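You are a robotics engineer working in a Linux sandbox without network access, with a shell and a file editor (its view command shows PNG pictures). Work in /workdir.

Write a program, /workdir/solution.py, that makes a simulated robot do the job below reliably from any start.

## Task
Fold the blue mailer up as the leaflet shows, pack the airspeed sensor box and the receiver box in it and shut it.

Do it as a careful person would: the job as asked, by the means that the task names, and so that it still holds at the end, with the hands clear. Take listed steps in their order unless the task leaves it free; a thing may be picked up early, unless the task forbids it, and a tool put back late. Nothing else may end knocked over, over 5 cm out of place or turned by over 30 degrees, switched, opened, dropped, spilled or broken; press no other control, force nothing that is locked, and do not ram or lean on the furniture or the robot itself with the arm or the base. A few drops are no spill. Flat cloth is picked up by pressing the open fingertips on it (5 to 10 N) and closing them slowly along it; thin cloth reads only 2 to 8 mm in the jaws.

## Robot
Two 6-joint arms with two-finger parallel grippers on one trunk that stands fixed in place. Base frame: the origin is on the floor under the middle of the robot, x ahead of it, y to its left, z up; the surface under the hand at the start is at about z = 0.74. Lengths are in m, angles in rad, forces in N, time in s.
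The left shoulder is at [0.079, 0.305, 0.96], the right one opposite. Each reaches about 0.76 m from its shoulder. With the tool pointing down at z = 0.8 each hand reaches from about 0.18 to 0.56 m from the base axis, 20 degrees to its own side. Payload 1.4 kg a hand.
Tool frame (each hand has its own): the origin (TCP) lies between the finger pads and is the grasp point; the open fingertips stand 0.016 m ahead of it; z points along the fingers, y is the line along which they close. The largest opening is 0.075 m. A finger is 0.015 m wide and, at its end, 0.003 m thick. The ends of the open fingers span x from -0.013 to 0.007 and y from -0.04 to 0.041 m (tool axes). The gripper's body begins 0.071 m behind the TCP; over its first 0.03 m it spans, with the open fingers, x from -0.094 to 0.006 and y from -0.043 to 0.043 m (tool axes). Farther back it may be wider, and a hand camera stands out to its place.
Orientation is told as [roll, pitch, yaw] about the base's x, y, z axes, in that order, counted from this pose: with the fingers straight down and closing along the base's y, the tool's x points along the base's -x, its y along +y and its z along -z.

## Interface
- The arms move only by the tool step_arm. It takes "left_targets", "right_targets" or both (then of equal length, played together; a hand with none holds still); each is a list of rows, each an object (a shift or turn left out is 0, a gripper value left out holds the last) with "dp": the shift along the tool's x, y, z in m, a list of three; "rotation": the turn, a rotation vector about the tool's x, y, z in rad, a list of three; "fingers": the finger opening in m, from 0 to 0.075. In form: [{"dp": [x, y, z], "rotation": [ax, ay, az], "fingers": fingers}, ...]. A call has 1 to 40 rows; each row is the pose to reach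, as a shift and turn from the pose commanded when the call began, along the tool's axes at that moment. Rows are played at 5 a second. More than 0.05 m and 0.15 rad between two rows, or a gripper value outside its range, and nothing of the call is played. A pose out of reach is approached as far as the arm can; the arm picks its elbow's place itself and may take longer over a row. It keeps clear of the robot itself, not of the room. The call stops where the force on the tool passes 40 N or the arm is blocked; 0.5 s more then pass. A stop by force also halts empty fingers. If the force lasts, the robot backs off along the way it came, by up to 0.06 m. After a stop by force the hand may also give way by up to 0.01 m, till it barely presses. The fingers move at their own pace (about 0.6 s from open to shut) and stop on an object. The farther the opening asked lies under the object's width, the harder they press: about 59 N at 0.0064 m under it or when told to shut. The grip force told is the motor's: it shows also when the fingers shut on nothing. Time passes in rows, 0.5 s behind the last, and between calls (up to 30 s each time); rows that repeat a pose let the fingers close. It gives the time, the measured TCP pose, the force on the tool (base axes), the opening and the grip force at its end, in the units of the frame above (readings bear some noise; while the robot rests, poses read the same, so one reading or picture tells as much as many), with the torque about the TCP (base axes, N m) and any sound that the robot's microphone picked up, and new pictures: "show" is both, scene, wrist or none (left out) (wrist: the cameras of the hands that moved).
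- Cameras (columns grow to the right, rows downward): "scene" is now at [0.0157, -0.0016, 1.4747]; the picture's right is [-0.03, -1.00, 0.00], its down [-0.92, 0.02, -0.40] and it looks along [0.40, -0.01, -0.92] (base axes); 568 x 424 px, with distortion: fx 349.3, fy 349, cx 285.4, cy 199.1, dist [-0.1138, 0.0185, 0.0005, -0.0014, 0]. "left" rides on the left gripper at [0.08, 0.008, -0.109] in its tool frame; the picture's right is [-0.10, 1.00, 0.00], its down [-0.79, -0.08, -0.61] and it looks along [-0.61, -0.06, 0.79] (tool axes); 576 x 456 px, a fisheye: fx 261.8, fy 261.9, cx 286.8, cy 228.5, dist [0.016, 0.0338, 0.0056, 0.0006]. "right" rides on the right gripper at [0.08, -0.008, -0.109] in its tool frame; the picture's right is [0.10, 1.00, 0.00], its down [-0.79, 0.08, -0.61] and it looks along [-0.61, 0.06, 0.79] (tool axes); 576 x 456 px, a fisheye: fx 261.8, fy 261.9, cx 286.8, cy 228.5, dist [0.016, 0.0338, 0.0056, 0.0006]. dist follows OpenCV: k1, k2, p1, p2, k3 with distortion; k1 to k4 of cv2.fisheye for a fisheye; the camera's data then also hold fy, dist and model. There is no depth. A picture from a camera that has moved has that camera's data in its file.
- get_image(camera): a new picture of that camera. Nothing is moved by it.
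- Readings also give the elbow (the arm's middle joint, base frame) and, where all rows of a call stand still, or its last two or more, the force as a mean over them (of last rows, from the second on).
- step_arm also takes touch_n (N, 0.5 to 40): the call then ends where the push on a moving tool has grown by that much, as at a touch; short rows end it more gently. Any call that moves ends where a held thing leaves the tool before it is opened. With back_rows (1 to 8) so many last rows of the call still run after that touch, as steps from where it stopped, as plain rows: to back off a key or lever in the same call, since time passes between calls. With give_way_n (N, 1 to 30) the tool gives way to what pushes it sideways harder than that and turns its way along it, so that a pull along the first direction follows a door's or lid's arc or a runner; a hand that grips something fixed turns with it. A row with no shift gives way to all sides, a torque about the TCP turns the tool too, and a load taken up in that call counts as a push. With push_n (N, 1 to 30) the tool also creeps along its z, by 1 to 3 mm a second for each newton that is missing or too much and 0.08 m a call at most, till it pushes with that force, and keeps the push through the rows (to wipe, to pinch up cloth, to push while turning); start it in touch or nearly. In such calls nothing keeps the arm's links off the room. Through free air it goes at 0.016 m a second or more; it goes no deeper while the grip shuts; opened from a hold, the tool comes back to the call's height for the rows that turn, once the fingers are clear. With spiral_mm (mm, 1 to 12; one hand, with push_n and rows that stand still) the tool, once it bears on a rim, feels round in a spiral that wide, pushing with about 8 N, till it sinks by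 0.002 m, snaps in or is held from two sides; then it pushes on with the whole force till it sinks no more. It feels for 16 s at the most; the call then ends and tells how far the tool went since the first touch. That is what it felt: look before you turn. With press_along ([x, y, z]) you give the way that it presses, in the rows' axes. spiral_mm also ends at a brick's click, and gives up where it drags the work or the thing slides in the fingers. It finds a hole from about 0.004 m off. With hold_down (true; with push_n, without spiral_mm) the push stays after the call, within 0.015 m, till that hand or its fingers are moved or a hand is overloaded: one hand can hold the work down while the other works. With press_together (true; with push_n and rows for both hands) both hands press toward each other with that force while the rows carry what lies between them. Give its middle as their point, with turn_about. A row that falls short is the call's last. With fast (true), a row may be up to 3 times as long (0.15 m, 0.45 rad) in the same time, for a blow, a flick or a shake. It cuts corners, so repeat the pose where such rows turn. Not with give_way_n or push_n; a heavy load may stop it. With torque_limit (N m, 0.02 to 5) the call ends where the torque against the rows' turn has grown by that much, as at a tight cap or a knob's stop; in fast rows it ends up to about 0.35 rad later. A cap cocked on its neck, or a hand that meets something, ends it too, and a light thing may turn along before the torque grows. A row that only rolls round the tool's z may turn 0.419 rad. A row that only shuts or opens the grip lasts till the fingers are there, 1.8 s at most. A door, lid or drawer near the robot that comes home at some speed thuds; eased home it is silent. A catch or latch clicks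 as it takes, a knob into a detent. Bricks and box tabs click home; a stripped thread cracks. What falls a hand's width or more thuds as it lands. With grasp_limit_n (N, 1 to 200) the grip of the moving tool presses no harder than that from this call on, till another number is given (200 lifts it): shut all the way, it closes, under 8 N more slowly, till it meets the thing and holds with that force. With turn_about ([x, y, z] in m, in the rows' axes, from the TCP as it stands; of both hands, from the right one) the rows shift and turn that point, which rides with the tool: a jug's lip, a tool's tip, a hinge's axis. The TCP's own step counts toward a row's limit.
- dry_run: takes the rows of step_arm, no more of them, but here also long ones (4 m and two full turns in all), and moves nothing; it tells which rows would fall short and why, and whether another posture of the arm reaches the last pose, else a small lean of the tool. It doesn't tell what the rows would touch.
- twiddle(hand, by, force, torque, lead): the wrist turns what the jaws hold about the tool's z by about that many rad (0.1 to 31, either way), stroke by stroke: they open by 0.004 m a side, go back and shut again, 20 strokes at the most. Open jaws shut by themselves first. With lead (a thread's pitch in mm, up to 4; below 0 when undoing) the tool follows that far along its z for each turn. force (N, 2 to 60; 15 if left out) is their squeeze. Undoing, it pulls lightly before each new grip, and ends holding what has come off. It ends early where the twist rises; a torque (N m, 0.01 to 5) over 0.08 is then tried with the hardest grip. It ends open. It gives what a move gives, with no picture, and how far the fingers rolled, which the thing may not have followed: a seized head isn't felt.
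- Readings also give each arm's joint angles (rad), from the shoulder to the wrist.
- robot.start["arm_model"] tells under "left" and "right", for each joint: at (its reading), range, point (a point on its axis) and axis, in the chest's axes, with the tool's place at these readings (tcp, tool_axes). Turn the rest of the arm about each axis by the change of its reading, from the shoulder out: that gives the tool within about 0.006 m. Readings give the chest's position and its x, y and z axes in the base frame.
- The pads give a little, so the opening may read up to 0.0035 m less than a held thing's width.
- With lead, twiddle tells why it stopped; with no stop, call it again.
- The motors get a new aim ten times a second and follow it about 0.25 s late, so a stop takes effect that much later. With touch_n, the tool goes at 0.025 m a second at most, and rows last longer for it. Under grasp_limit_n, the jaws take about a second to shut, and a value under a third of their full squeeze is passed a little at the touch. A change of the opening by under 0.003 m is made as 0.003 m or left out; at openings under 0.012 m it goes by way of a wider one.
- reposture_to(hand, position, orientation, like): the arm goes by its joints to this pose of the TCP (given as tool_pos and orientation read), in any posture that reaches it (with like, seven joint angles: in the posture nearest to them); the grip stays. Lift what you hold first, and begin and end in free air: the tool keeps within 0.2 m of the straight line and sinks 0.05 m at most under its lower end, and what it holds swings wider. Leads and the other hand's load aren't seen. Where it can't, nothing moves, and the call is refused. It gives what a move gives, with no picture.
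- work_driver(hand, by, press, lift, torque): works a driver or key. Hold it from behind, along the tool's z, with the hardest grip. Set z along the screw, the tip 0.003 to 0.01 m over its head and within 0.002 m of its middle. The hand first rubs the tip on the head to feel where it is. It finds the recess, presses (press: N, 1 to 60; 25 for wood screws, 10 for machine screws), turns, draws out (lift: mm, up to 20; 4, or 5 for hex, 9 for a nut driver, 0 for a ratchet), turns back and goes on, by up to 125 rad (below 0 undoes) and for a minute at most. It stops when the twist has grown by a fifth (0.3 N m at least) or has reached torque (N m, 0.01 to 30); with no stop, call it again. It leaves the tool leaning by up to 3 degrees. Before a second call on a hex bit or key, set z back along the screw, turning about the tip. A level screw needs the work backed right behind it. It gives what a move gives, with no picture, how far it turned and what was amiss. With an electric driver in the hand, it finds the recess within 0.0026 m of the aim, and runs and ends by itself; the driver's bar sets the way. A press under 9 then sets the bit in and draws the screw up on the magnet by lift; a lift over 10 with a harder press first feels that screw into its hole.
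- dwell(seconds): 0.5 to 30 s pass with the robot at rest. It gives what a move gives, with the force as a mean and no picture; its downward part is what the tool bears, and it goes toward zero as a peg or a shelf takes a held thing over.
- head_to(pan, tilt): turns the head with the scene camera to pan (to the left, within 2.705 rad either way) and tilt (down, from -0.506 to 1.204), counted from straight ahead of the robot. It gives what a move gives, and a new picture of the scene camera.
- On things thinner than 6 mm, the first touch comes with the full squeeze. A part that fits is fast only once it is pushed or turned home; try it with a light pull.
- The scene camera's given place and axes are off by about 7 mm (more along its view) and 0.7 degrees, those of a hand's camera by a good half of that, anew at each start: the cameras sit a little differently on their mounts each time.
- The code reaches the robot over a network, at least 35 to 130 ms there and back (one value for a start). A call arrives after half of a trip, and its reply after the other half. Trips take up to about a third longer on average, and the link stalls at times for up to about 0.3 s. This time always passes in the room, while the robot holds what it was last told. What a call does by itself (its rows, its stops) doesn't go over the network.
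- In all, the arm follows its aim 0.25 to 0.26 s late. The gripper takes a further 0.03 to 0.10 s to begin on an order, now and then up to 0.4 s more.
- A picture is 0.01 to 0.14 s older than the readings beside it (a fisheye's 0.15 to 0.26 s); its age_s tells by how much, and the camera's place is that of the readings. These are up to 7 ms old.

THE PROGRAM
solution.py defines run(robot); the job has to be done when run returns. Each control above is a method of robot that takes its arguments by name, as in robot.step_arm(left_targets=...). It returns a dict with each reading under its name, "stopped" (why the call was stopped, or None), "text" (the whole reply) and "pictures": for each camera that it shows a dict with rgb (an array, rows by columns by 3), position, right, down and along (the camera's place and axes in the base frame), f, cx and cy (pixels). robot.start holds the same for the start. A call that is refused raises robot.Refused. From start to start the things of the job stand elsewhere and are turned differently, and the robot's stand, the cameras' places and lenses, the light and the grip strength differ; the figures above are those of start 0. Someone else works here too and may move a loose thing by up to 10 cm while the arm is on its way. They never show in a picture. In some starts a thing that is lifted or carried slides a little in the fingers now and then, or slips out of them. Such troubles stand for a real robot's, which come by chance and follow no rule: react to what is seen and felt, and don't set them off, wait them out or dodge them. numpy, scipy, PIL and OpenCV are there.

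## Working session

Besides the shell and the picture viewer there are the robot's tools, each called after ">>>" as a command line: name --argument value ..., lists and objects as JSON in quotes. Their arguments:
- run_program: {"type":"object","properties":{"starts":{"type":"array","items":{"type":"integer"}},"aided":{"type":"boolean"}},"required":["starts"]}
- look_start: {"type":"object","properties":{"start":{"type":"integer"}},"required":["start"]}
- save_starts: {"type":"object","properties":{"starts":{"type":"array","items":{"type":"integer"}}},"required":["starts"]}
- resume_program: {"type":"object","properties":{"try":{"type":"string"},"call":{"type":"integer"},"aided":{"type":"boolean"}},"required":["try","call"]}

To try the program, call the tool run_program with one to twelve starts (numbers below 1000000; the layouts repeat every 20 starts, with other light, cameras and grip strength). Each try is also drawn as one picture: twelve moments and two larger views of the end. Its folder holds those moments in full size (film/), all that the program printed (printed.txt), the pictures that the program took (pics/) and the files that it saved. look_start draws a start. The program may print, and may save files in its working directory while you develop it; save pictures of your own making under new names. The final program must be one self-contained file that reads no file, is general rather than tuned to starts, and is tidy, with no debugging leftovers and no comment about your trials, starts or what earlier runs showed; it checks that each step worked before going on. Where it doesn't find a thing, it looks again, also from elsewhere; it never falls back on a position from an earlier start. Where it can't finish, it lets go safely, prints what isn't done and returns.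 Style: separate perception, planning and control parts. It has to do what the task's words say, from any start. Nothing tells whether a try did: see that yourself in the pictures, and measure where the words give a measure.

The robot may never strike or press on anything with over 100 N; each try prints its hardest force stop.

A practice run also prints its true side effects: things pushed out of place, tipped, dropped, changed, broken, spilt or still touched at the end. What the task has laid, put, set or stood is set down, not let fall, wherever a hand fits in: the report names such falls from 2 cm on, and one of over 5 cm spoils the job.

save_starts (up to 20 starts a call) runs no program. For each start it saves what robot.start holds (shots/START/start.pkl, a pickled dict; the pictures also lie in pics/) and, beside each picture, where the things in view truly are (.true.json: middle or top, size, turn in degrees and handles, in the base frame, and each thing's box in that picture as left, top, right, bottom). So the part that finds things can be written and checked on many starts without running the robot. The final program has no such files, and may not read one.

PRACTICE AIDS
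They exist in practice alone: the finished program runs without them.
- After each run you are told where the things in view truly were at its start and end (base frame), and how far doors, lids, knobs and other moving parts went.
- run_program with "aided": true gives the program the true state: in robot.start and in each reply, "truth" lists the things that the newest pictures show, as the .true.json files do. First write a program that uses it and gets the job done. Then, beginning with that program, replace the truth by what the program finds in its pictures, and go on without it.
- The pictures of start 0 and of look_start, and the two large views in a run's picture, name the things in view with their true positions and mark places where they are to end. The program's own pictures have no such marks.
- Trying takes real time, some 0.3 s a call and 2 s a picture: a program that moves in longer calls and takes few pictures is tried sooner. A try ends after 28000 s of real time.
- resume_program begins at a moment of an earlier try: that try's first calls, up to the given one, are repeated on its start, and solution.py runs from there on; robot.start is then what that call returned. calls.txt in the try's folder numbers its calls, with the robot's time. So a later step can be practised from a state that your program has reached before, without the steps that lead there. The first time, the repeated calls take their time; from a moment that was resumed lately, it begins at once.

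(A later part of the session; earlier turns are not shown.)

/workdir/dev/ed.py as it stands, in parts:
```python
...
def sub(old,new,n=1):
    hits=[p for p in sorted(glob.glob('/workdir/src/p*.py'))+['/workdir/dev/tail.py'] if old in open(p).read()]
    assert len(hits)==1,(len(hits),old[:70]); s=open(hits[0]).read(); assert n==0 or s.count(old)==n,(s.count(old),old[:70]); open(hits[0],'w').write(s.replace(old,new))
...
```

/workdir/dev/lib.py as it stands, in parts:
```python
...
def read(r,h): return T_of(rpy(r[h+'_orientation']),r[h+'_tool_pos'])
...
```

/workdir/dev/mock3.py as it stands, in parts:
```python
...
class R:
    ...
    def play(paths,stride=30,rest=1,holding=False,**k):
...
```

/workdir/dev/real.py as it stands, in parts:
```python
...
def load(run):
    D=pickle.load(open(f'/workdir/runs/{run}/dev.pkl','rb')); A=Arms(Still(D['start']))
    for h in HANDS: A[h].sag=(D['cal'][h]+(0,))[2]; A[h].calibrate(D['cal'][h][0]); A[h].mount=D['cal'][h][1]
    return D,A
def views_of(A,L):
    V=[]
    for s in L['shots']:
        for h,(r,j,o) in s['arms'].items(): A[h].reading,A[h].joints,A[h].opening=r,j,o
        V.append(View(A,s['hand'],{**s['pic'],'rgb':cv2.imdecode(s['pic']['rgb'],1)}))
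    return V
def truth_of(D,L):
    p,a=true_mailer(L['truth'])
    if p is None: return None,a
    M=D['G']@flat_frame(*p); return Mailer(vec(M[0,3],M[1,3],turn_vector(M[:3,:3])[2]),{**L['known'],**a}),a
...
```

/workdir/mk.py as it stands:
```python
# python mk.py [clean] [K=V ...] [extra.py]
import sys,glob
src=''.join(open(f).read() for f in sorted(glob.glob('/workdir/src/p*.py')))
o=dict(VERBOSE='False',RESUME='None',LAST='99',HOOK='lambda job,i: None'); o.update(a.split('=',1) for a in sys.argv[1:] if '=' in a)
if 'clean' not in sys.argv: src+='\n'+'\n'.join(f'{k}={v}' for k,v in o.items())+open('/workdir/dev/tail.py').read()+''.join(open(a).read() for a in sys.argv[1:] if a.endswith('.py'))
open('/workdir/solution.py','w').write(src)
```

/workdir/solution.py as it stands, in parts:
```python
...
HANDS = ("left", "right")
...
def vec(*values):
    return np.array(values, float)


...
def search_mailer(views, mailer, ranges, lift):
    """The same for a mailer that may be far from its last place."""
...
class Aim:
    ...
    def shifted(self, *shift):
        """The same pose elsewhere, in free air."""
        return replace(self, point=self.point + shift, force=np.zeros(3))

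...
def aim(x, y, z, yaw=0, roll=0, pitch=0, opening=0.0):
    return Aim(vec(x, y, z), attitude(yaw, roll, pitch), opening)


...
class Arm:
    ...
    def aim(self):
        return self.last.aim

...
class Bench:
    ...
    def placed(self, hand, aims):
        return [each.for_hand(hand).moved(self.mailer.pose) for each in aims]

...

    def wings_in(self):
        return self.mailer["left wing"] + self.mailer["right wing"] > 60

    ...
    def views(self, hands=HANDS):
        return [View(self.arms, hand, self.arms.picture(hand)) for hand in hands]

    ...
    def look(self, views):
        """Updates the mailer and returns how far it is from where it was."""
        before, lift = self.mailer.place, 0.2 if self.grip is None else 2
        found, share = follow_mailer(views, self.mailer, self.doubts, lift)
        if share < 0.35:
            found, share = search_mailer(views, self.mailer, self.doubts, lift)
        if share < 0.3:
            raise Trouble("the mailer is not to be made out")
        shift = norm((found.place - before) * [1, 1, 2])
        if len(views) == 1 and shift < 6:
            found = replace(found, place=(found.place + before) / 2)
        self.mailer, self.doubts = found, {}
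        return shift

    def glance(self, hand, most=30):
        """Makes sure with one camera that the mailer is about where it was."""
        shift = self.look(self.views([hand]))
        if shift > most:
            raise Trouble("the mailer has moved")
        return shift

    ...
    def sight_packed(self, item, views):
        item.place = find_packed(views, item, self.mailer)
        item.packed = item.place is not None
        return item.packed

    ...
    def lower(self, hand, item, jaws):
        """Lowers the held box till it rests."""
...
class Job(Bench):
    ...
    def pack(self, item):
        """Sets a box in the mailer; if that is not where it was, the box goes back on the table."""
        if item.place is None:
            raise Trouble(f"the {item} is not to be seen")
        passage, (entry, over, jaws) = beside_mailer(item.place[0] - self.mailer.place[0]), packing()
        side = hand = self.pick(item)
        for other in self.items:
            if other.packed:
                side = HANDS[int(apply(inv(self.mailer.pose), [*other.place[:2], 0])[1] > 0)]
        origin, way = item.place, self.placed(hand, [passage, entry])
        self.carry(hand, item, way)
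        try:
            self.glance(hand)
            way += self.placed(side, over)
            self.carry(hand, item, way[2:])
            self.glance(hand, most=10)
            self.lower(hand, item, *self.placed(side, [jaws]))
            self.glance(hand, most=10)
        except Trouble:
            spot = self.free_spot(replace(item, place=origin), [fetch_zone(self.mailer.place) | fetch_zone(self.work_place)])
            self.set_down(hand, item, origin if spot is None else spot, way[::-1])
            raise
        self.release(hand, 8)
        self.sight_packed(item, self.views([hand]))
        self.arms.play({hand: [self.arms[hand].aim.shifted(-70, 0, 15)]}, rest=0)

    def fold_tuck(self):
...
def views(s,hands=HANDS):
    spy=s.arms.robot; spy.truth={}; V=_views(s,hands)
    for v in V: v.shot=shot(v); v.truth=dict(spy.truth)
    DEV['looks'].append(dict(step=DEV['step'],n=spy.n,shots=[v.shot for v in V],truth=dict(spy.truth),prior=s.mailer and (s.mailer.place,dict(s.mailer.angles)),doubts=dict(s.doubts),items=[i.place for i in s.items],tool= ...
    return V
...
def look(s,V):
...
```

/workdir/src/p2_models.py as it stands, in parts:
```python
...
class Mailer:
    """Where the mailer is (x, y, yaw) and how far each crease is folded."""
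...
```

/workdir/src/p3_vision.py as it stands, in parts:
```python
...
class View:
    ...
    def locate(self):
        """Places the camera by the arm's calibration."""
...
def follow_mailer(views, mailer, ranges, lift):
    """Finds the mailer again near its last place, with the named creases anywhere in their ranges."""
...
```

View /workdir/tmp/a.png

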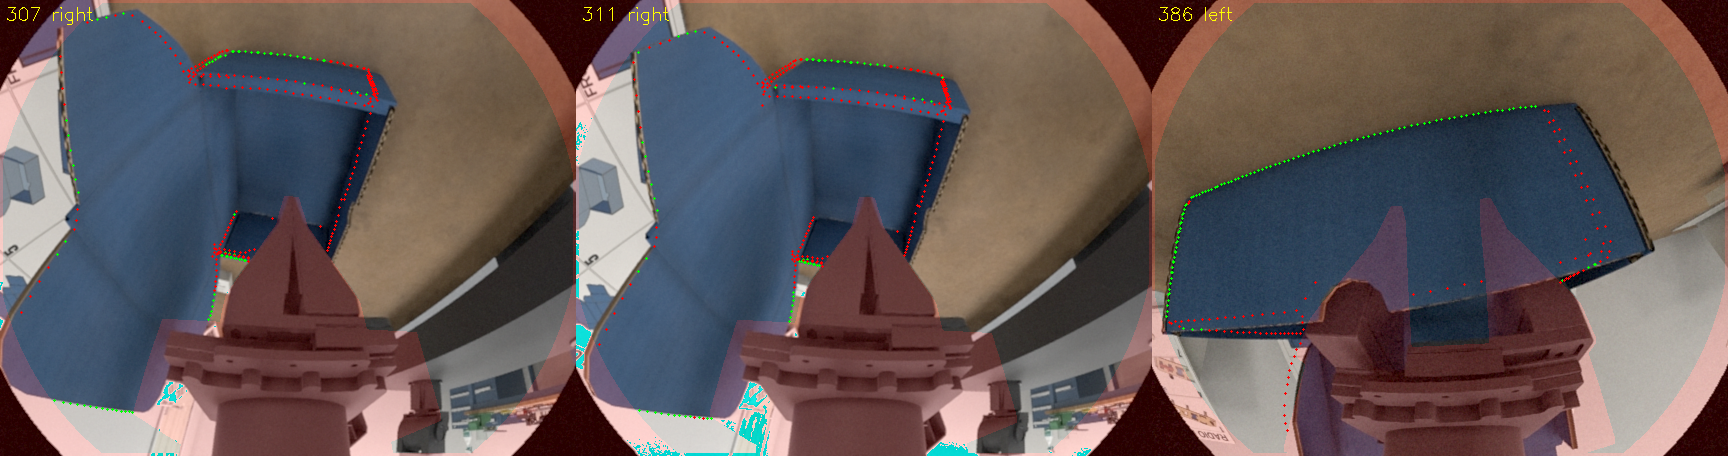

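```bash
cd /workdir; cat > tmp/t13.py <<'E'
import sys; exec(open('/workdir/dev/real.py').read())
G={}
for run in sys.argv[1:]:
  for d in sorted(glob.glob(f'/workdir/runs/{run}*')):
    D,A=load(os.path.basename(d)); k=0; last=None
    for L in D['looks']:
        if 'result' in L and len(L['shots'])==1:
            k=k+1 if last==L['step'] else 0; last=L['step']
            if (L['step'],min(k,2)) not in (('fold_wing left',0),('pack white',2),('fold_wing right',0)): continue
            m,_=truth_of(D,L)
            if not m: continue
            V=views_of(A,L); P=Mailer(*L['prior'])
            a,sa=follow_mailer(V,P,{},0.2)
            for v in V: v.play[:]=0; v.locate()
            R={n:(P[n]-4.5,P[n]+4.5) for n in ('lid','left wing','right wing')}
            b,sb=follow_mailer(V,P,R,0.2)
            G.setdefault((L['step'],min(k,2)),[]).append(np.r_[a.place-m.place,b.place-m.place,sa,sb])
for k,v in G.items():
    v=np.array(v); print(k,len(v),'rms',np.sqrt((v**2).mean(0)).round(2),'max',np.abs(v).max(0).round(1),'minshare',v[:,6:].min(0))
E
time python tmp/t13.py 108 113
```

```text
('fold_wing left', 0) 24 rms [5.  3.  0.6 1.3 2.3 0.3 0.4 0.6] max [13.6  6.1  1.4  2.5  3.5  0.7  0.5  0.7] minshare [0.3 0.5]
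('fold_wing right', 0) 24 rms [0.8 1.  0.5 0.9 1.1 0.4 0.6 0.6] max [2.2 1.8 0.9 1.6 2.2 0.7 0.6 0.6] minshare [0.5 0.5]
('pack white', 2) 15 rms [2.9 3.5 0.4 2.7 4.3 0.4 0.7 0.8] max [ 8.6 10.3  0.9  9.2 14.3  0.8  0.9  0.9] minshare [0.4 0.5]
real	0m12.243s
user	0m11.960s
sys	0m0.280s
```

```bash
cd /workdir; cat > tmp/t13.py <<'E'
import sys; exec(open('/workdir/dev/real.py').read())
G={}
for run in sys.argv[1:]:
  for d in sorted(glob.glob(f'/workdir/runs/{run}*')):
    D,A=load(os.path.basename(d)); k=0; last=None
    for L in D['looks']:
        if 'result' in L:
            k=k+1 if last==L['step'] else 0; last=L['step']
            m,_=truth_of(D,L)
            if not m: continue
            P=Mailer(*L['prior'])
            if P['back']<15: continue
            V=views_of(A,L)
            a,sa=follow_mailer(V,P,L['doubts'],0.2)
            for v in V: v.play[:]=0; v.locate()
            R={n:(P[n]-4.5,P[n]+4.5) for n in ('lid','left wing','right wing')}
            b,sb=follow_mailer(V,P,{**R,**L['doubts']},0.2)
            G.setdefault((L['step'],min(k,2) if len(V)==1 else 'S'),[]).append(np.r_[a.place-m.place,b.place-m.place,sa,sb])
for k,v in G.items():
    v=np.array(v); print(k,len(v),'rms',np.sqrt((v**2).mean(0)).round(1)[:6],'max',np.abs(v).max(0).round(1)[:6],'minshare',v[:,6:].min(0).round(2).tolist())
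E
time python tmp/t13.py 113
```

```text
('fold_back_wall', 2) 36 rms [3.3 2.8 0.3 3.1 2.8 0.3] max [6.  6.6 1.  5.9 6.6 1. ] minshare [0.36, 0.37]
('fold_back_wall', 'S') 12 rms [1.4 0.8 0.1 1.4 0.8 0.1] max [2.3 1.4 0.2 2.4 1.4 0.2] minshare [0.74, 0.74]
('fold_front_wall', 0) 12 rms [1.4 1.5 0.2 1.8 2.6 0.2] max [2.4 2.5 0.4 3.2 3.6 0.4] minshare [0.68, 0.71]
('fold_front_wall', 1) 12 rms [1.3 0.9 0.2 1.5 0.9 0.2] max [2.5 2.  0.4 2.7 1.9 0.4] minshare [0.63, 0.65]
('fold_front_wall', 'S') 12 rms [1.3 1.  0.2 1.3 1.  0.2] max [2.4 1.7 0.3 2.5 1.7 0.3] minshare [0.72, 0.71]
('fold_ears right', 0) 12 rms [1.1 1.6 0.2 1.4 2.4 0.2] max [1.7 2.7 0.5 2.5 3.6 0.4] minshare [0.56, 0.59]
('fold_ears right', 1) 12 rms [1.5 1.1 0.2 1.7 1.1 0.2] max [3.1 2.3 0.4 3.2 2.2 0.4] minshare [0.71, 0.69]
('fold_ears right', 'S') 12 rms [1.5 1.1 0.2 1.4 1.1 0.2] max [2.6 2.2 0.4 2.4 2.2 0.4] minshare [0.76, 0.73]
('fold_ears left', 0) 12 rms [1.2 2.8 0.3 1.6 3.  0.3] max [2.4 4.2 0.5 2.8 4.3 0.5] minshare [0.72, 0.72]
('fold_ears left', 1) 12 rms [2.1 0.9 0.2 2.2 0.9 0.2] max [3.7 2.1 0.4 3.9 2.1 0.4] minshare [0.72, 0.73]
('fold_ears left', 'S') 12 rms [1.5 1.  0.1 1.4 1.  0.2] max [2.5 1.8 0.3 2.4 1.7 0.4] minshare [0.74, 0.76]
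('straighten_walls left', 0) 12 rms [1.3 2.6 0.3 1.7 2.8 0.3] max [2.4 4.  0.5 2.9 4.  0.4] minshare [0.72, 0.75]
('straighten_walls left', 1) 12 rms [2.4 0.8 0.1 3.  0.8 0.2] max [3.6 1.6 0.3 4.6 1.8 0.4] minshare [0.69, 0.69]
('straighten_walls left', 'S') 12 rms [1.1 0.9 0.2 1.2 0.9 0.1] max [2.  1.6 0.4 1.9 1.6 0.3] minshare [0.73, 0.73]
('fold_side left', 0) 12 rms [1.  2.8 0.5 1.5 3.3 0.2] max [2.7 4.  0.8 2.6 4.4 0.3] minshare [0.66, 0.69]
('fold_side left', 1) 12 rms [1.6 0.9 0.1 1.8 0.8 0.1] max [2.6 1.8 0.4 2.9 1.8 0.4] minshare [0.73, 0.73]
('fold_side left', 2) 24 rms [2.5 0.9 0.5 2.9 0.9 0.5] max [4.6 2.3 0.8 5.2 2.3 0.8] minshare [0.66, 0.67]
('fold_side left', 'S') 12 rms [1.  1.  0.2 1.  1.1 0.2] max [1.9 2.  0.4 1.8 2.1 0.3] minshare [0.66, 0.69]
('fold_side right', 0) 12 rms [1.1 2.  0.4 1.5 2.5 0.2] max [2.  3.1 0.7 3.  3.5 0.5] minshare [0.49, 0.52]
('fold_side right', 1) 12 rms [1.5 1.3 0.2 1.5 1.3 0.2] max [2.7 2.2 0.3 2.7 2.3 0.3] minshare [0.66, 0.66]
('fold_side right', 2) 24 rms [3.7 1.5 0.8 4.  1.6 0.8] max [5.7 3.6 1.4 6.1 3.5 1.5] minshare [0.52, 0.53]
('fold_side right', 'S') 12 rms [1.  1.5 0.3 1.2 1.  0.2] max [1.7 2.4 0.5 2.  1.5 0.5] minshare [0.5, 0.64]
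('fold_wing left', 0) 12 rms [6.6 3.4 0.7 1.2 2.3 0.3] max [13.6  5.8  1.4  2.2  3.5  0.4] minshare [0.31, 0.51]
('fold_wing left', 1) 12 rms [1.9 1.  0.2 1.4 1.  0.2] max [3.4 2.  0.5 2.6 2.  0.5] minshare [0.38, 0.54]
('fold_wing left', 'S') 14 rms [1.2 0.9 0.2 1.2 0.9 0.2] max [1.9 1.5 0.4 1.8 1.5 0.4] minshare [0.64, 0.64]
('fold_wing right', 0) 12 rms [0.9 1.  0.5 1.  1.2 0.4] max [2.2 1.7 0.9 1.6 2.1 0.7] minshare [0.49, 0.54]
('fold_wing right', 1) 12 rms [1.4 1.7 0.3 1.5 1.5 0.3] max [3.1 3.3 0.5 3.1 2.8 0.5] minshare [0.6, 0.6]
('fold_wing right', 'S') 12 rms [1.1 1.  0.2 1.1 0.9 0.2] max [2.1 1.5 0.4 2.1 1.5 0.4] minshare [0.65, 0.65]
('pack white', 0) 12 rms [2.  1.8 0.2 1.1 2.  0.2] max [3.1 2.6 0.5 2.1 3.  0.5] minshare [0.62, 0.7]
('pack white', 1) 12 rms [1.1 1.9 0.3 1.1 1.5 0.3] max [1.9 2.9 0.7 1.9 2.  0.6] minshare [0.66, 0.72]
('pack white', 2) 15 rms [2.9 3.5 0.4 2.7 4.3 0.4] max [ 8.6 10.3  0.9  9.2 14.3  0.8] minshare [0.36, 0.47]
('pack white', 'S') 13 rms [1.2 1.  0.2 1.1 1.  0.2] max [2.  1.5 0.4 2.  1.4 0.4] minshare [0.67, 0.67]
('pack yellow', 0) 11 rms [2.  1.5 0.2 1.  1.6 0.3] max [4.1 2.6 0.5 2.5 2.7 0.6] minshare [0.65, 0.69]
('pack yellow', 1) 12 rms [1.2 1.5 0.2 1.1 1.3 0.2] max [2.7 2.8 0.4 2.7 2.1 0.4] minshare [0.62, 0.69]
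('pack yellow', 2) 13 rms [1.1 1.3 0.2 1.1 1.3 0.2] max [1.9 2.6 0.3 2.  2.6 0.3] minshare [0.67, 0.73]
('pack yellow', 'S') 13 rms [1.2 1.  0.2 1.1 1.  0.2] max [2.  1.8 0.4 2.  1.8 0.4] minshare [0.68, 0.68]
('fold_tuck', 'S') 12 rms [1.3 1.1 0.2 1.3 1.  0.2] max [2.3 1.6 0.4 2.2 1.6 0.4] minshare [0.63, 0.63]
('shut_lid', 0) 12 rms [2.1 1.6 0.4 2.5 1.7 0.3] max [3.4 2.5 0.6 4.1 3.2 0.6] minshare [0.58, 0.65]
('shut_lid', 'S') 12 rms [1.1 1.1 0.3 1.1 1.1 0.3] max [2.  2.1 0.7 2.  2.1 0.7] minshare [0.62, 0.62]
('fold_wing left', 2) 6 rms [5.3 2.3 0.6 0.7 2.1 0.1] max [10.   3.2  1.4  1.2  3.1  0.2] minshare [0.32, 0.53]
('shift_mailer', 0) 1 rms [0.4 2.4 0.8 0.2 3.2 0.9] max [0.4 2.4 0.8 0.2 3.2 0.9] minshare [0.53, 0.6]
('shift_mailer', 'S') 1 rms [0.5 0.9 0.  0.8 0.7 0. ] max [0.5 0.9 0.  0.8 0.7 0. ] minshare [0.7, 0.7]
real	5m2.732s
user	6m37.684s
sys	0m0.274s
```

```bash
cd /workdir; cat dev/ed.py; cp -r src tmp/src_113; python - <<'E'
import sys; sys.path.insert(0,'/workdir/dev')
from ed import *
sub('''        found, share = follow_mailer(views, self.mailer, self.doubts, lift)
        if share < 0.35:
            found, share = search_mailer(views, self.mailer, self.doubts, lift)
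''','''        swaying = ("lid", "left wing", "right wing") if self.sides_up() else ()
        ranges = {**{name: self.mailer[name] + vec(-4.5, 4.5) for name in swaying}, **self.doubts}
        found, share = follow_mailer(views, self.mailer, ranges, lift)
        if share < 0.35:
            found, share = search_mailer(views, self.mailer, ranges, lift)
''')
sub('''    def wings_in(self):
''','''    def sides_up(self):
        return all(self.mailer[hand + " outer"] > 80 for hand in HANDS)

    def wings_in(self):
''')
sub('''            self.lower(hand, item, *self.placed(side, [jaws]))
            self.glance(hand, most=10)
''','''            self.lower(hand, item, *self.placed(side, [jaws]))
            self.glance(hand, most=22)
''')
sub('''        self.sight_packed(item, self.views([hand]))
        self.arms.play({hand: [self.arms[hand].aim.shifted(-70, 0, 15)]}, rest=0)
''','''        views = self.views([hand])
        self.arms.play({hand: [self.arms[hand].aim.shifted(-70, 0, 15)]}, rest=0)
        self.look(views)
        self.sight_packed(item, views)
''')
E
python mk.py clean; python -m pyflakes solution.py 2>&1 | head; python -c "import ast,sys; ast.parse(open('solution.py').read())"; awk 'length>130' solution.py | wc -l
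```

```text
import glob
def sub(old,new,n=1):
    hits=[p for p in sorted(glob.glob('/workdir/src/p*.py'))+['/workdir/dev/tail.py'] if old in open(p).read()]
    assert len(hits)==1,(len(hits),old[:70]); s=open(hits[0]).read(); assert n==0 or s.count(old)==n,(s.count(old),old[:70]); open(hits[0],'w').write(s.replace(old,new))
def between(a,b,new):
    "replaces from the start of a up to the start of b"
    hits=[p for p in sorted(glob.glob('/workdir/src/p*.py'))+['/workdir/dev/tail.py'] if a in open(p).read()]
    assert len(hits)==1,(len(hits),a[:70]); s=open(hits[0]).read(); assert s.count(a)==1,a; i=s.index(a); j=s.index(b,i+1) if b else len(s); open(hits[0],'w').write(s[:i]+new+s[j:])
python3.13: No module named pyflakes
3
```

```bash
cd /workdir; cat > tmp/unused.py <<'E'
import ast,re,collections
s=open('/workdir/solution.py').read(); t=ast.parse(s)
words=collections.Counter(re.findall(r'[A-Za-z_]\w*',s))
names=set()
for n in ast.walk(t):
    if isinstance(n,(ast.FunctionDef,ast.ClassDef)): names.add(n.name)
    elif isinstance(n,ast.Name) and isinstance(n.ctx,ast.Store): names.add(n.id)
    elif isinstance(n,ast.Attribute) and isinstance(n.ctx,ast.Store): names.add(n.attr)
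    elif isinstance(n,ast.alias): names.add(n.asname or n.name)
print([n for n in names if words[n]<2])
for f in ast.walk(t):
    if isinstance(f,ast.FunctionDef):
        loads={n.id for n in ast.walk(f) if isinstance(n,ast.Name) and isinstance(n.ctx,ast.Load)}
        st={n.id for n in ast.walk(f) if isinstance(n,ast.Name) and isinstance(n.ctx,ast.Store)}|{a.arg for a in f.args.args}
        u=st-loads-{'_','self'}
        if u: print(f.name,u)
E
python tmp/unused.py; awk 'length>126 {print FILENAME": "FNR": "length}' src/*.py
```

```text
['__str__', 'run']
src/p3_vision.py: 148: 129
src/p3_vision.py: 196: 129
src/p3_vision.py: 325: 127
src/p5_plans.py: 102: 128
src/p5_plans.py: 338: 128
src/p6_job.py: 231: 127
src/p6_job.py: 311: 131
src/p6_job.py: 369: 130
src/p6_job.py: 412: 131
src/p6_job.py: 474: 137
```

>>> run_program --starts '[60,61,62,63,64,65,66,67,68,69,70,71]' --aided false

```text
start 60: the program ran to its end; ended at 944 s after 454 calls; force stops 0; side effects: none; picture: runs/114_start60/film.png
truly, at the start (base frame, m): blue mailer middle [0.315, -0.169, 0.741], turned -75.0 degrees; airspeed sensor box middle [0.493, 0.107, 0.749], turned -1.0 degrees; blue mailer inside top [0.319, -0.168, 0.743], turned -75.0 degrees; receiver box middle [0.515, -0.366, 0.749], turned -86.0 degrees; spruce stringer middle [0.367, 0.372, 0.758], turned 0.0 degrees; carbon tube middle [0.367, 0.412, 0.759], turned 0.0 degrees; leading edge strip middle [0.367, 0.325, 0.765], turned 0.0 degrees; blue mailer right outer wall middle [0.348, -0.29, 0.741], turned to -0.0 degrees (shut 90.0, open 0.0); blue mailer right wall top middle [0.358, -0.323, 0.741], turned to 0.0 degrees (shut 90.0, open 0.0); blue mailer right front ear middle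 [0.262, -0.303, 0.741], turned to -0.0 degrees (shut 90.0, open 0.0); strip holder middle [0.367, 0.33, 0.75], turned -90.0 degrees; blue mailer right inner wall middle [0.367, -0.356, 0.741], turned to 0.0 degrees (shut 90.0, open 0.0); trailing edge strip middle [0.367, 0.262, 0.76], turned 0.0 degrees; blue mailer right back ear middle [0.429, -0.257, 0.741], turned to 0.0 degrees (shut 90.0, open 0.0); blue mailer front wall middle [0.231, -0.192, 0.741], turned to 0.0 degrees (shut 90.0, open 0.0); blue mailer back wall middle [0.401, -0.146, 0.741], turned to -0.0 degrees (shut 90.0, open 0.0)
truly, at the end (base frame, m): blue mailer left wall top middle [0.426, -0.005, 0.805], turned to 79.7 degrees (shut 90.0, open 0.0); blue mailer right wall top middle [0.43, -0.185, 0.805], turned to 80.4 degrees (shut 90.0, open 0.0); blue mailer left outer wall middle [0.425, -0.001, 0.773], turned to 89.6 degrees (shut 90.0, open 0.0); blue mailer right outer wall middle [0.43, -0.188, 0.773], turned to 89.6 degrees (shut 90.0, open 0.0); blue mailer left inner wall middle [0.426, -0.008, 0.775], turned to 99.5 degrees (shut 90.0, open 0.0); blue mailer right inner wall middle [0.43, -0.181, 0.775], turned to 98.9 degrees (shut 90.0, open 0.0); blue mailer lid middle [0.428, -0.095, 0.802], turned to 91.2 degrees (shut 90.0, open 0.0); blue mailer front wall middle [0.371, -0.096, 0.773], turned to 89.2 degrees (shut 90.0, open 0.0); trailing edge strip middle [0.367, 0.262, 0.76], turned 0.0 degrees; leading edge strip middle [0.367, 0.325, 0.765], turned 0.0 degrees; battery pack middle [0.357, -0.515, 0.75], turned -86.0 degrees; strip holder middle [0.367, 0.33, 0.75], turned -90.0 degrees; autopilot middle [0.462, -0.515, 0.748], turned -180.0 degrees; satellite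 antenna middle [0.552, -0.515, 0.773], turned -90.0 degrees; antenna holder middle [0.552, -0.515, 0.75], turned -90.0 degrees; carbon tube middle [0.367, 0.412, 0.759], turned 0.0 degrees
truly, parts that move: blue mailer right outer wall turns from 90 (shut) to 0 (open) degrees: -0 at the start, -3.9 to 90.5 on the way, 89.6 at the end; blue mailer right wall top turns from 90 (shut) to 0 (open) degrees: 0 at the start, -0.1 to 98.9 on the way, 80.4 at the end; blue mailer right front ear turns from 90 (shut) to 0 (open) degrees: -0 at the start, -10.5 to 165.5 on the way, 89.5 at the end; blue mailer right inner wall turns from 90 (shut) to 0 (open) degrees: 0 at the start, 0 to 106.8 on the way, 98.9 at the end; blue mailer right back ear turns from 90 (shut) to 0 (open) degrees: 0 at the start, -16.8 to 159 on the way, 89.5 at the end; blue mailer front wall turns from 90 (shut) to 0 (open) degrees: 0 at the start, 0 to 140 on the way, 89.2 at the end; blue mailer back wall turns from 90 (shut) to 0 (open) degrees: -0 at the start, -0 to 91.2 on the way, 91.2 at the end; blue mailer left outer wall turns from 90 (shut) to 0 (open) degrees: -0 at the start, -0 to 91 on the way, 89.6 at the end

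start 61: the program ran to its end; ended at 931 s after 434 calls; force stops 0; side effects: none; picture: runs/114_start61/film.png
truly, at the start (base frame, m): blue mailer middle [0.238, -0.03, 0.741], turned -90.0 degrees; airspeed sensor box middle [0.468, 0.168, 0.749], turned -36.0 degrees; blue mailer inside top [0.242, -0.03, 0.743], turned -90.0 degrees; receiver box middle [0.489, -0.219, 0.749], turned 60.0 degrees; carbon tube middle [0.317, 0.462, 0.759], turned 0.0 degrees; spruce stringer middle [0.317, 0.422, 0.758], turned 0.0 degrees; leading edge strip middle [0.317, 0.375, 0.765], turned 0.0 degrees; blue mailer right back ear middle [0.324, -0.145, 0.741], turned to 0.0 degrees (shut 90.0, open 0.0); blue mailer right inner wall middle [0.237, -0.224, 0.741], turned to 0.0 degrees (shut 90.0, open 0.0); blue mailer right wall top middle [0.237, -0.19, 0.741], turned to 0.0 degrees (shut 90.0, open 0.0); strip holder middle [0.317, 0.38, 0.75], turned -90.0 degrees; blue mailer right lid wing middle [0.412, -0.136, 0.741], turned to 0.0 degrees (shut 90.0, open 0.0); blue mailer right outer wall middle [0.237, -0.155, 0.741], turned to -0.0 degrees (shut 90.0, open 0.0); trailing edge strip middle [0.317, 0.312, 0.76], turned 0.0 degrees; blue mailer back wall middle [0.326, -0.03, 0.741], turned to -0.0 degrees (shut 90.0, open 0.0); blue mailer right front ear middle [0.151, -0.145, 0.741], turned to -0.0 degrees (shut 90.0, open 0.0)
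truly, at the end (base frame, m): blue mailer left wall top middle [0.412, 0.063, 0.805], turned to 79.9 degrees (shut 90.0, open 0.0); blue mailer right wall top middle [0.432, -0.117, 0.805], turned to 80.5 degrees (shut 90.0, open 0.0); blue mailer left outer wall middle [0.412, 0.066, 0.773], turned to 89.6 degrees (shut 90.0, open 0.0); blue mailer right outer wall middle [0.432, -0.12, 0.773], turned to 89.6 degrees (shut 90.0, open 0.0); blue mailer left inner wall middle [0.412, 0.059, 0.775], turned to 99.3 degrees (shut 90.0, open 0.0); blue mailer right inner wall middle [0.432, -0.113, 0.775], turned to 98.7 degrees (shut 90.0, open 0.0); blue mailer lid middle [0.422, -0.027, 0.802], turned to 91.2 degrees (shut 90.0, open 0.0); blue mailer front wall middle [0.365, -0.033, 0.773], turned to 89.2 degrees (shut 90.0, open 0.0); trailing edge strip middle [0.317, 0.312, 0.76], turned 0.0 degrees; leading edge strip middle [0.317, 0.375, 0.765], turned 0.0 degrees; strip holder middle [0.317, 0.38, 0.75], turned -90.0 degrees; battery pack middle [0.307, -0.465, 0.75], turned -86.0 degrees; autopilot middle [0.412, -0.465, 0.748], turned -180.0 degrees; satellite antenna middle [0.502, -0.465, 0.773], turned -90.0 degrees; antenna holder middle [0.502, -0.465, 0.75], turned -90.0 degrees; mailer leaflet middle [0.677, -0.115, 0.873], turned -89.0 degrees
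truly, parts that move: blue mailer right back ear turns from 90 (shut) to 0 (open) degrees: 0 at the start, -13.7 to 157 on the way, 89.5 at the end; blue mailer right inner wall turns from 90 (shut) to 0 (open) degrees: 0 at the start, 0 to 107.2 on the way, 98.7 at the end; blue mailer right wall top turns from 90 (shut) to 0 (open) degrees: 0 at the start, -0.2 to 99 on the way, 80.5 at the end; blue mailer right lid wing turns from 90 (shut) to 0 (open) degrees: 0 at the start, 0 to 167.4 on the way, 100.4 at the end; blue mailer right outer wall turns from 90 (shut) to 0 (open) degrees: -0 at the start, -8.3 to 90.5 on the way, 89.6 at the end; blue mailer back wall turns from 90 (shut) to 0 (open) degrees: -0 at the start, -0 to 91.2 on the way, 91.2 at the end; blue mailer right front ear turns from 90 (shut) to 0 (open) degrees: -0 at the start, -15.9 to 166 on the way, 89.5 at the end; blue mailer left inner wall turns from 90 (shut) to 0 (open) degrees: 0 at the start, 0 to 113.1 on the way, 99.3 at the end

start 62: the program ran to its end; ended at 945 s after 426 calls; force stops 0; side effects: none; picture: runs/114_start62/film.png
truly, at the start (base frame, m): blue mailer middle [0.245, 0.1, 0.741], turned -67.0 degrees; airspeed sensor box middle [0.509, 0.387, 0.749], turned 153.0 degrees; blue mailer inside top [0.249, 0.102, 0.743], turned -67.0 degrees; receiver box middle [0.483, -0.153, 0.749], turned 66.0 degrees; blue mailer right outer wall middle [0.294, -0.015, 0.741], turned to -0.0 degrees (shut 90.0, open 0.0); blue mailer right wall top middle [0.308, -0.047, 0.741], turned to 0.0 degrees (shut 90.0, open 0.0); blue mailer right front ear middle [0.211, -0.04, 0.741], turned to -0.0 degrees (shut 90.0, open 0.0); blue mailer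 right inner wall middle [0.321, -0.079, 0.741], turned to 0.0 degrees (shut 90.0, open 0.0); blue mailer right back ear middle [0.37, 0.028, 0.741], turned to 0.0 degrees (shut 90.0, open 0.0); blue mailer front wall middle [0.165, 0.066, 0.741], turned to 0.0 degrees (shut 90.0, open 0.0); blue mailer back wall middle [0.327, 0.135, 0.741], turned to -0.0 degrees (shut 90.0, open 0.0); leading edge strip middle [0.317, 0.525, 0.765], turned 0.0 degrees; spruce stringer middle [0.317, 0.572, 0.758], turned 0.0 degrees; trailing edge strip middle [0.317, 0.462, 0.76], turned 0.0 degrees; strip holder middle [0.317, 0.53, 0.75], turned -90.0 degrees; carbon tube middle [0.317, 0.612, 0.759], turned 0.0 degrees
truly, at the end (base frame, m): blue mailer right wall top middle [0.419, -0.028, 0.805], turned to 80.3 degrees (shut 90.0, open 0.0); blue mailer left wall top middle [0.416, 0.152, 0.805], turned to 79.7 degrees (shut 90.0, open 0.0); blue mailer right outer wall middle [0.419, -0.031, 0.773], turned to 89.6 degrees (shut 90.0, open 0.0); blue mailer left outer wall middle [0.416, 0.156, 0.773], turned to 89.6 degrees (shut 90.0, open 0.0); blue mailer right inner wall middle [0.419, -0.024, 0.775], turned to 98.9 degrees (shut 90.0, open 0.0); blue mailer left inner wall middle [0.416, 0.148, 0.775], turned to 99.6 degrees (shut 90.0, open 0.0); blue mailer lid middle [0.418, 0.062, 0.802], turned to 91.4 degrees (shut 90.0, open 0.0); blue mailer front wall middle [0.36, 0.061, 0.773], turned to 89.3 degrees (shut 90.0, open 0.0); battery pack middle [0.307, -0.315, 0.75], turned -86.0 degrees; autopilot middle [0.412, -0.315, 0.748], turned -180.0 degrees; trailing edge strip middle [0.317, 0.462, 0.76], turned 0.0 degrees; satellite antenna middle [0.502,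 -0.315, 0.773], turned -90.0 degrees; antenna holder middle [0.502, -0.315, 0.75], turned -90.0 degrees; leading edge strip middle [0.317, 0.525, 0.765], turned 0.0 degrees; strip holder middle [0.317, 0.53, 0.75], turned -90.0 degrees; spruce stringer middle [0.317, 0.572, 0.758], turned 0.0 degrees
truly, parts that move: blue mailer right outer wall turns from 90 (shut) to 0 (open) degrees: -0 at the start, -5.1 to 90.5 on the way, 89.6 at the end; blue mailer right wall top turns from 90 (shut) to 0 (open) degrees: 0 at the start, -0.2 to 99.2 on the way, 80.3 at the end; blue mailer right front ear turns from 90 (shut) to 0 (open) degrees: -0 at the start, -11.9 to 162.1 on the way, 89.5 at the end; blue mailer right inner wall turns from 90 (shut) to 0 (open) degrees: 0 at the start, 0 to 106.8 on the way, 98.9 at the end; blue mailer right back ear turns from 90 (shut) to 0 (open) degrees: 0 at the start, -11.2 to 156.3 on the way, 89.5 at the end; blue mailer front wall turns from 90 (shut) to 0 (open) degrees: 0 at the start, 0 to 140.7 on the way, 89.3 at the end; blue mailer back wall turns from 90 (shut) to 0 (open) degrees: -0 at the start, -0 to 91.2 on the way, 91 at the end; blue mailer lid turns from 90 (shut) to 0 (open) degrees: -0 at the start, -7.3 to 91.4 on the way, 91.4 at the end

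start 63: the program ran to its end; ended at 929 s after 440 calls; force stops 0; side effects: none; picture: runs/114_start63/film.png
truly, at the start (base frame, m): blue mailer middle [0.306, 0.028, 0.741], turned -102.0 degrees; airspeed sensor box middle [0.511, 0.203, 0.749], turned -154.0 degrees; blue mailer inside top [0.31, 0.027, 0.743], turned -102.0 degrees; receiver box middle [0.5, -0.211, 0.749], turned -60.0 degrees; spruce stringer middle [0.367, 0.522, 0.758], turned 0.0 degrees; carbon tube middle [0.367, 0.562, 0.759], turned 0.0 degrees; clamp bar middle [0.337, -0.515, 0.746], turned -90.0 degrees; leading edge strip middle [0.367, 0.475, 0.765], turned 0.0 degrees; strip holder middle [0.367, 0.48, 0.75], turned -90.0 degrees; trailing edge strip middle [0.367, 0.412, 0.76], turned 0.0 degrees; battery pack middle [0.357, -0.365, 0.75], turned -86.0 degrees; peg strip middle [0.337, -0.665, 0.749], turned -90.0 degrees; autopilot middle [0.462, -0.365, 0.748], turned -180.0 degrees; satellite antenna middle [0.552, -0.365, 0.773], turned -90.0 degrees; antenna holder middle [0.552, -0.365, 0.75], turned -90.0 degrees; tail servo middle [0.437, -0.77, 0.762], turned 0.0 degrees
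truly, at the end (base frame, m): blue mailer right wall top middle [0.433, -0.075, 0.805], turned to 80.5 degrees (shut 90.0, open 0.0); blue mailer left wall top middle [0.431, 0.105, 0.805], turned to 80.2 degrees (shut 90.0, open 0.0); blue mailer right outer wall middle [0.433, -0.079, 0.773], turned to 89.6 degrees (shut 90.0, open 0.0); blue mailer right inner wall middle [0.433, -0.072, 0.775], turned to 98.8 degrees (shut 90.0, open 0.0); blue mailer left outer wall middle [0.431, 0.108, 0.773], turned to 89.6 degrees (shut 90.0, open 0.0); blue mailer left inner wall middle [0.431, 0.101, 0.775], turned to 99.1 degrees (shut 90.0, open 0.0); blue mailer lid middle [0.432, 0.015, 0.802], turned to 91.2 degrees (shut 90.0, open 0.0); blue mailer front wall middle [0.375, 0.014, 0.773], turned to 89.2 degrees (shut 90.0, open 0.0); battery pack middle [0.357, -0.365, 0.75], turned -86.0 degrees; trailing edge strip middle [0.367, 0.412, 0.76], turned 0.0 degrees; autopilot middle [0.462, -0.365, 0.748], turned -180.0 degrees; satellite antenna middle [0.552, -0.365, 0.773], turned -90.0 degrees; leading edge strip middle [0.367, 0.475, 0.765], turned 0.0 degrees; antenna holder middle [0.552, -0.365, 0.75], turned -90.0 degrees; strip holder middle [0.367, 0.48, 0.75], turned -90.0 degrees; spruce stringer middle [0.367, 0.522, 0.758], turned 0.0 degrees
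truly, parts that move: blue mailer left wall top turns from 90 (shut) to 0 (open) degrees: 0 at the start, 0 to 91.9 on the way, 80.2 at the end; blue mailer left outer wall turns from 90 (shut) to 0 (open) degrees: -0 at the start, -0 to 90.9 on the way, 89.6 at the end; blue mailer right inner wall turns from 90 (shut) to 0 (open) degrees: 0 at the start, 0 to 106.9 on the way, 98.8 at the end; blue mailer left inner wall turns from 90 (shut) to 0 (open) degrees: 0 at the start, 0 to 112.7 on the way, 99.1 at the end; blue mailer right wall top turns from 90 (shut) to 0 (open) degrees: 0 at the start, -0.2 to 98.9 on the way, 80.5 at the end; blue mailer right back ear turns from 90 (shut) to 0 (open) degrees: 0 at the start, -13.6 to 158.9 on the way, 89.5 at the end; blue mailer left front ear turns from 90 (shut) to 0 (open) degrees: -0 at the start, -16.7 to 164.5 on the way, 89.5 at the end; blue mailer right outer wall turns from 90 (shut) to 0 (open) degrees: -0 at the start, -8.8 to 90.5 on the way, 89.6 at the end

start 64: the program ran to its end; ended at 936 s after 459 calls; force stops 0; side effects: none; picture: runs/114_start64/film.png
truly, at the start (base frame, m): blue mailer middle [0.261, 0.084, 0.741], turned -93.0 degrees; airspeed sensor box middle [0.381, 0.366, 0.749], turned -81.0 degrees; blue mailer inside top [0.265, 0.084, 0.743], turned -93.0 degrees; receiver box middle [0.45, -0.15, 0.749], turned 39.0 degrees; clamp bar middle [0.287, -0.465, 0.746], turned -90.0 degrees; battery pack middle [0.307, -0.315, 0.75], turned -86.0 degrees; autopilot middle [0.412, -0.315, 0.748], turned -180.0 degrees; blue mailer left wall top middle [0.269, 0.244, 0.741], turned to 0.0 degrees (shut 90.0, open 0.0); blue mailer left inner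 wall middle [0.271, 0.278, 0.741], turned to 0.0 degrees (shut 90.0, open 0.0); satellite antenna middle [0.502, -0.315, 0.773], turned -90.0 degrees; blue mailer left outer wall middle [0.267, 0.209, 0.741], turned to -0.0 degrees (shut 90.0, open 0.0); blue mailer left back ear middle [0.353, 0.194, 0.741], turned to 0.0 degrees (shut 90.0, open 0.0); peg strip middle [0.287, -0.615, 0.749], turned -90.0 degrees; blue mailer left front ear middle [0.18, 0.203, 0.741], turned to -0.0 degrees (shut 90.0, open 0.0); antenna holder middle [0.502, -0.315, 0.75], turned -90.0 degrees; blue mailer left lid wing middle [0.441, 0.18, 0.741], turned to 0.0 degrees (shut 90.0, open 0.0)
truly, at the end (base frame, m): blue mailer left wall top middle [0.421, 0.152, 0.805], turned to 80.2 degrees (shut 90.0, open 0.0); blue mailer right wall top middle [0.427, -0.029, 0.805], turned to 80.4 degrees (shut 90.0, open 0.0); blue mailer left outer wall middle [0.421, 0.155, 0.773], turned to 89.6 degrees (shut 90.0, open 0.0); blue mailer right outer wall middle [0.427, -0.032, 0.773], turned to 89.6 degrees (shut 90.0, open 0.0); blue mailer left inner wall middle [0.421, 0.148, 0.775], turned to 99.0 degrees (shut 90.0, open 0.0); blue mailer right inner wall middle [0.427, -0.025, 0.775], turned to 98.9 degrees (shut 90.0, open 0.0); blue mailer lid middle [0.424, 0.061, 0.802], turned to 91.2 degrees (shut 90.0, open 0.0); blue mailer front wall middle [0.367, 0.059, 0.773], turned to 89.2 degrees (shut 90.0, open 0.0); battery pack middle [0.307, -0.315, 0.75], turned -86.0 degrees; autopilot middle [0.412, -0.315, 0.748], turned -180.0 degrees; trailing edge strip middle [0.317, 0.462, 0.76], turned 0.0 degrees; satellite antenna middle [0.502, -0.315, 0.773], turned -90.0 degrees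; antenna holder middle [0.502, -0.315, 0.75], turned -90.0 degrees; leading edge strip middle [0.317, 0.525, 0.765], turned 0.0 degrees; strip holder middle [0.317, 0.53, 0.75], turned -90.0 degrees; mailer leaflet middle [0.669, 0.085, 0.873], turned -94.0 degrees
truly, parts that move: blue mailer left wall top turns from 90 (shut) to 0 (open) degrees: 0 at the start, 0 to 90.1 on the way, 80.2 at the end; blue mailer left inner wall turns from 90 (shut) to 0 (open) degrees: 0 at the start, 0 to 112.1 on the way, 99 at the end; blue mailer left outer wall turns from 90 (shut) to 0 (open) degrees: -0 at the start, -0 to 91.1 on the way, 89.6 at the end; blue mailer left back ear turns from 90 (shut) to 0 (open) degrees: 0 at the start, -12.1 to 155.7 on the way, 89.5 at the end; blue mailer left front ear turns from 90 (shut) to 0 (open) degrees: -0 at the start, -14.1 to 166 on the way, 89.5 at the end; blue mailer left lid wing turns from 90 (shut) to 0 (open) degrees: 0 at the start, -2.5 to 163.5 on the way, 97.9 at the end; blue mailer back wall turns from 90 (shut) to 0 (open) degrees: -0 at the start, -0 to 91.2 on the way, 91.2 at the end; blue mailer right inner wall turns from 90 (shut) to 0 (open) degrees: 0 at the start, 0 to 106.9 on the way, 98.9 at the end
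set aside (airspeed sensor box): the airspeed sensor box is not between the fingers

start 65: the program ran to its end; ended at 942 s after 447 calls; force stops 0; side effects: none; picture: runs/114_start65/film.png
truly, at the start (base frame, m): blue mailer middle [0.263, 0.073, 0.741], turned -114.0 degrees; airspeed sensor box middle [0.463, 0.262, 0.749], turned -119.0 degrees; blue mailer inside top [0.267, 0.071, 0.743], turned -114.0 degrees; receiver box middle [0.35, -0.213, 0.749], turned 40.0 degrees; carbon tube middle [0.317, 0.562, 0.759], turned 0.0 degrees; spruce stringer middle [0.317, 0.522, 0.758], turned 0.0 degrees; leading edge strip middle [0.317, 0.475, 0.765], turned 0.0 degrees; blue mailer right back ear middle [0.295, -0.067, 0.741], turned to 0.0 degrees (shut 90.0, open 0.0); blue mailer right outer wall middle [0.212, -0.041, 0.741], turned to -0.0 degrees (shut 90.0, open 0.0); blue mailer right wall top middle [0.198, -0.073, 0.741], turned to 0.0 degrees (shut 90.0, open 0.0); strip holder middle [0.317, 0.48, 0.75], turned -90.0 degrees; blue mailer right inner wall middle [0.184, -0.104, 0.741], turned to 0.0 degrees (shut 90.0, open 0.0); blue mailer back wall middle [0.344, 0.037, 0.741], turned to -0.0 degrees (shut 90.0, open 0.0); blue mailer right lid wing middle [0.38, -0.095, 0.741], turned to 0.0 degrees (shut 90.0, open 0.0); trailing edge strip middle [0.317, 0.412, 0.76], turned 0.0 degrees; blue mailer right front ear middle [0.137, 0.004, 0.741], turned to -0.0 degrees (shut 90.0, open 0.0)
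truly, at the end (base frame, m): blue mailer right wall top middle [0.432, -0.074, 0.805], turned to 80.6 degrees (shut 90.0, open 0.0); blue mailer left wall top middle [0.425, 0.107, 0.805], turned to 79.7 degrees (shut 90.0, open 0.0); blue mailer right outer wall middle [0.432, -0.077, 0.773], turned to 89.6 degrees (shut 90.0, open 0.0); blue mailer right inner wall middle [0.432, -0.07, 0.775], turned to 98.7 degrees (shut 90.0, open 0.0); blue mailer left outer wall middle [0.425, 0.11, 0.773], turned to 89.6 degrees (shut 90.0, open 0.0); blue mailer left inner wall middle [0.425, 0.103, 0.775], turned to 99.5 degrees (shut 90.0, open 0.0); blue mailer lid middle [0.429, 0.017, 0.802], turned to 91.2 degrees (shut 90.0, open 0.0); blue mailer front wall middle [0.372, 0.014, 0.773], turned to 89.2 degrees (shut 90.0, open 0.0); battery pack middle [0.307, -0.365, 0.75], turned -86.0 degrees; autopilot middle [0.412, -0.365, 0.748], turned -180.0 degrees; trailing edge strip middle [0.317, 0.412, 0.76], turned 0.0 degrees; satellite antenna middle [0.502, -0.365, 0.773], turned -90.0 degrees; antenna holder middle [0.502, -0.365, 0.75], turned -90.0 degrees; leading edge strip middle [0.317, 0.475, 0.765], turned 0.0 degrees; strip holder middle [0.317, 0.48, 0.75], turned -90.0 degrees; mailer leaflet middle [0.666, 0.028, 0.873], turned -89.0 degrees
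truly, parts that move: blue mailer right back ear turns from 90 (shut) to 0 (open) degrees: 0 at the start, -12.6 to 157.4 on the way, 89.5 at the end; blue mailer right outer wall turns from 90 (shut) to 0 (open) degrees: -0 at the start, -8.5 to 90.5 on the way, 89.6 at the end; blue mailer right wall top turns from 90 (shut) to 0 (open) degrees: 0 at the start, -0.2 to 99.1 on the way, 80.6 at the end; blue mailer right inner wall turns from 90 (shut) to 0 (open) degrees: 0 at the start, 0 to 110.1 on the way, 98.7 at the end; blue mailer back wall turns from 90 (shut) to 0 (open) degrees: -0 at the start, -0 to 91.2 on the way, 91.2 at the end; blue mailer right lid wing turns from 90 (shut) to 0 (open) degrees: 0 at the start, 0 to 165.6 on the way, 99.2 at the end; blue mailer right front ear turns from 90 (shut) to 0 (open) degrees: -0 at the start, -13.8 to 165.9 on the way, 89.5 at the end; blue mailer left outer wall turns from 90 (shut) to 0 (open) degrees: -0 at the start, -0 to 91 on the way, 89.6 at the end

start 66: the program ran to its end; ended at 919 s after 433 calls; force stops 0; side effects: none; picture: runs/114_start66/film.png
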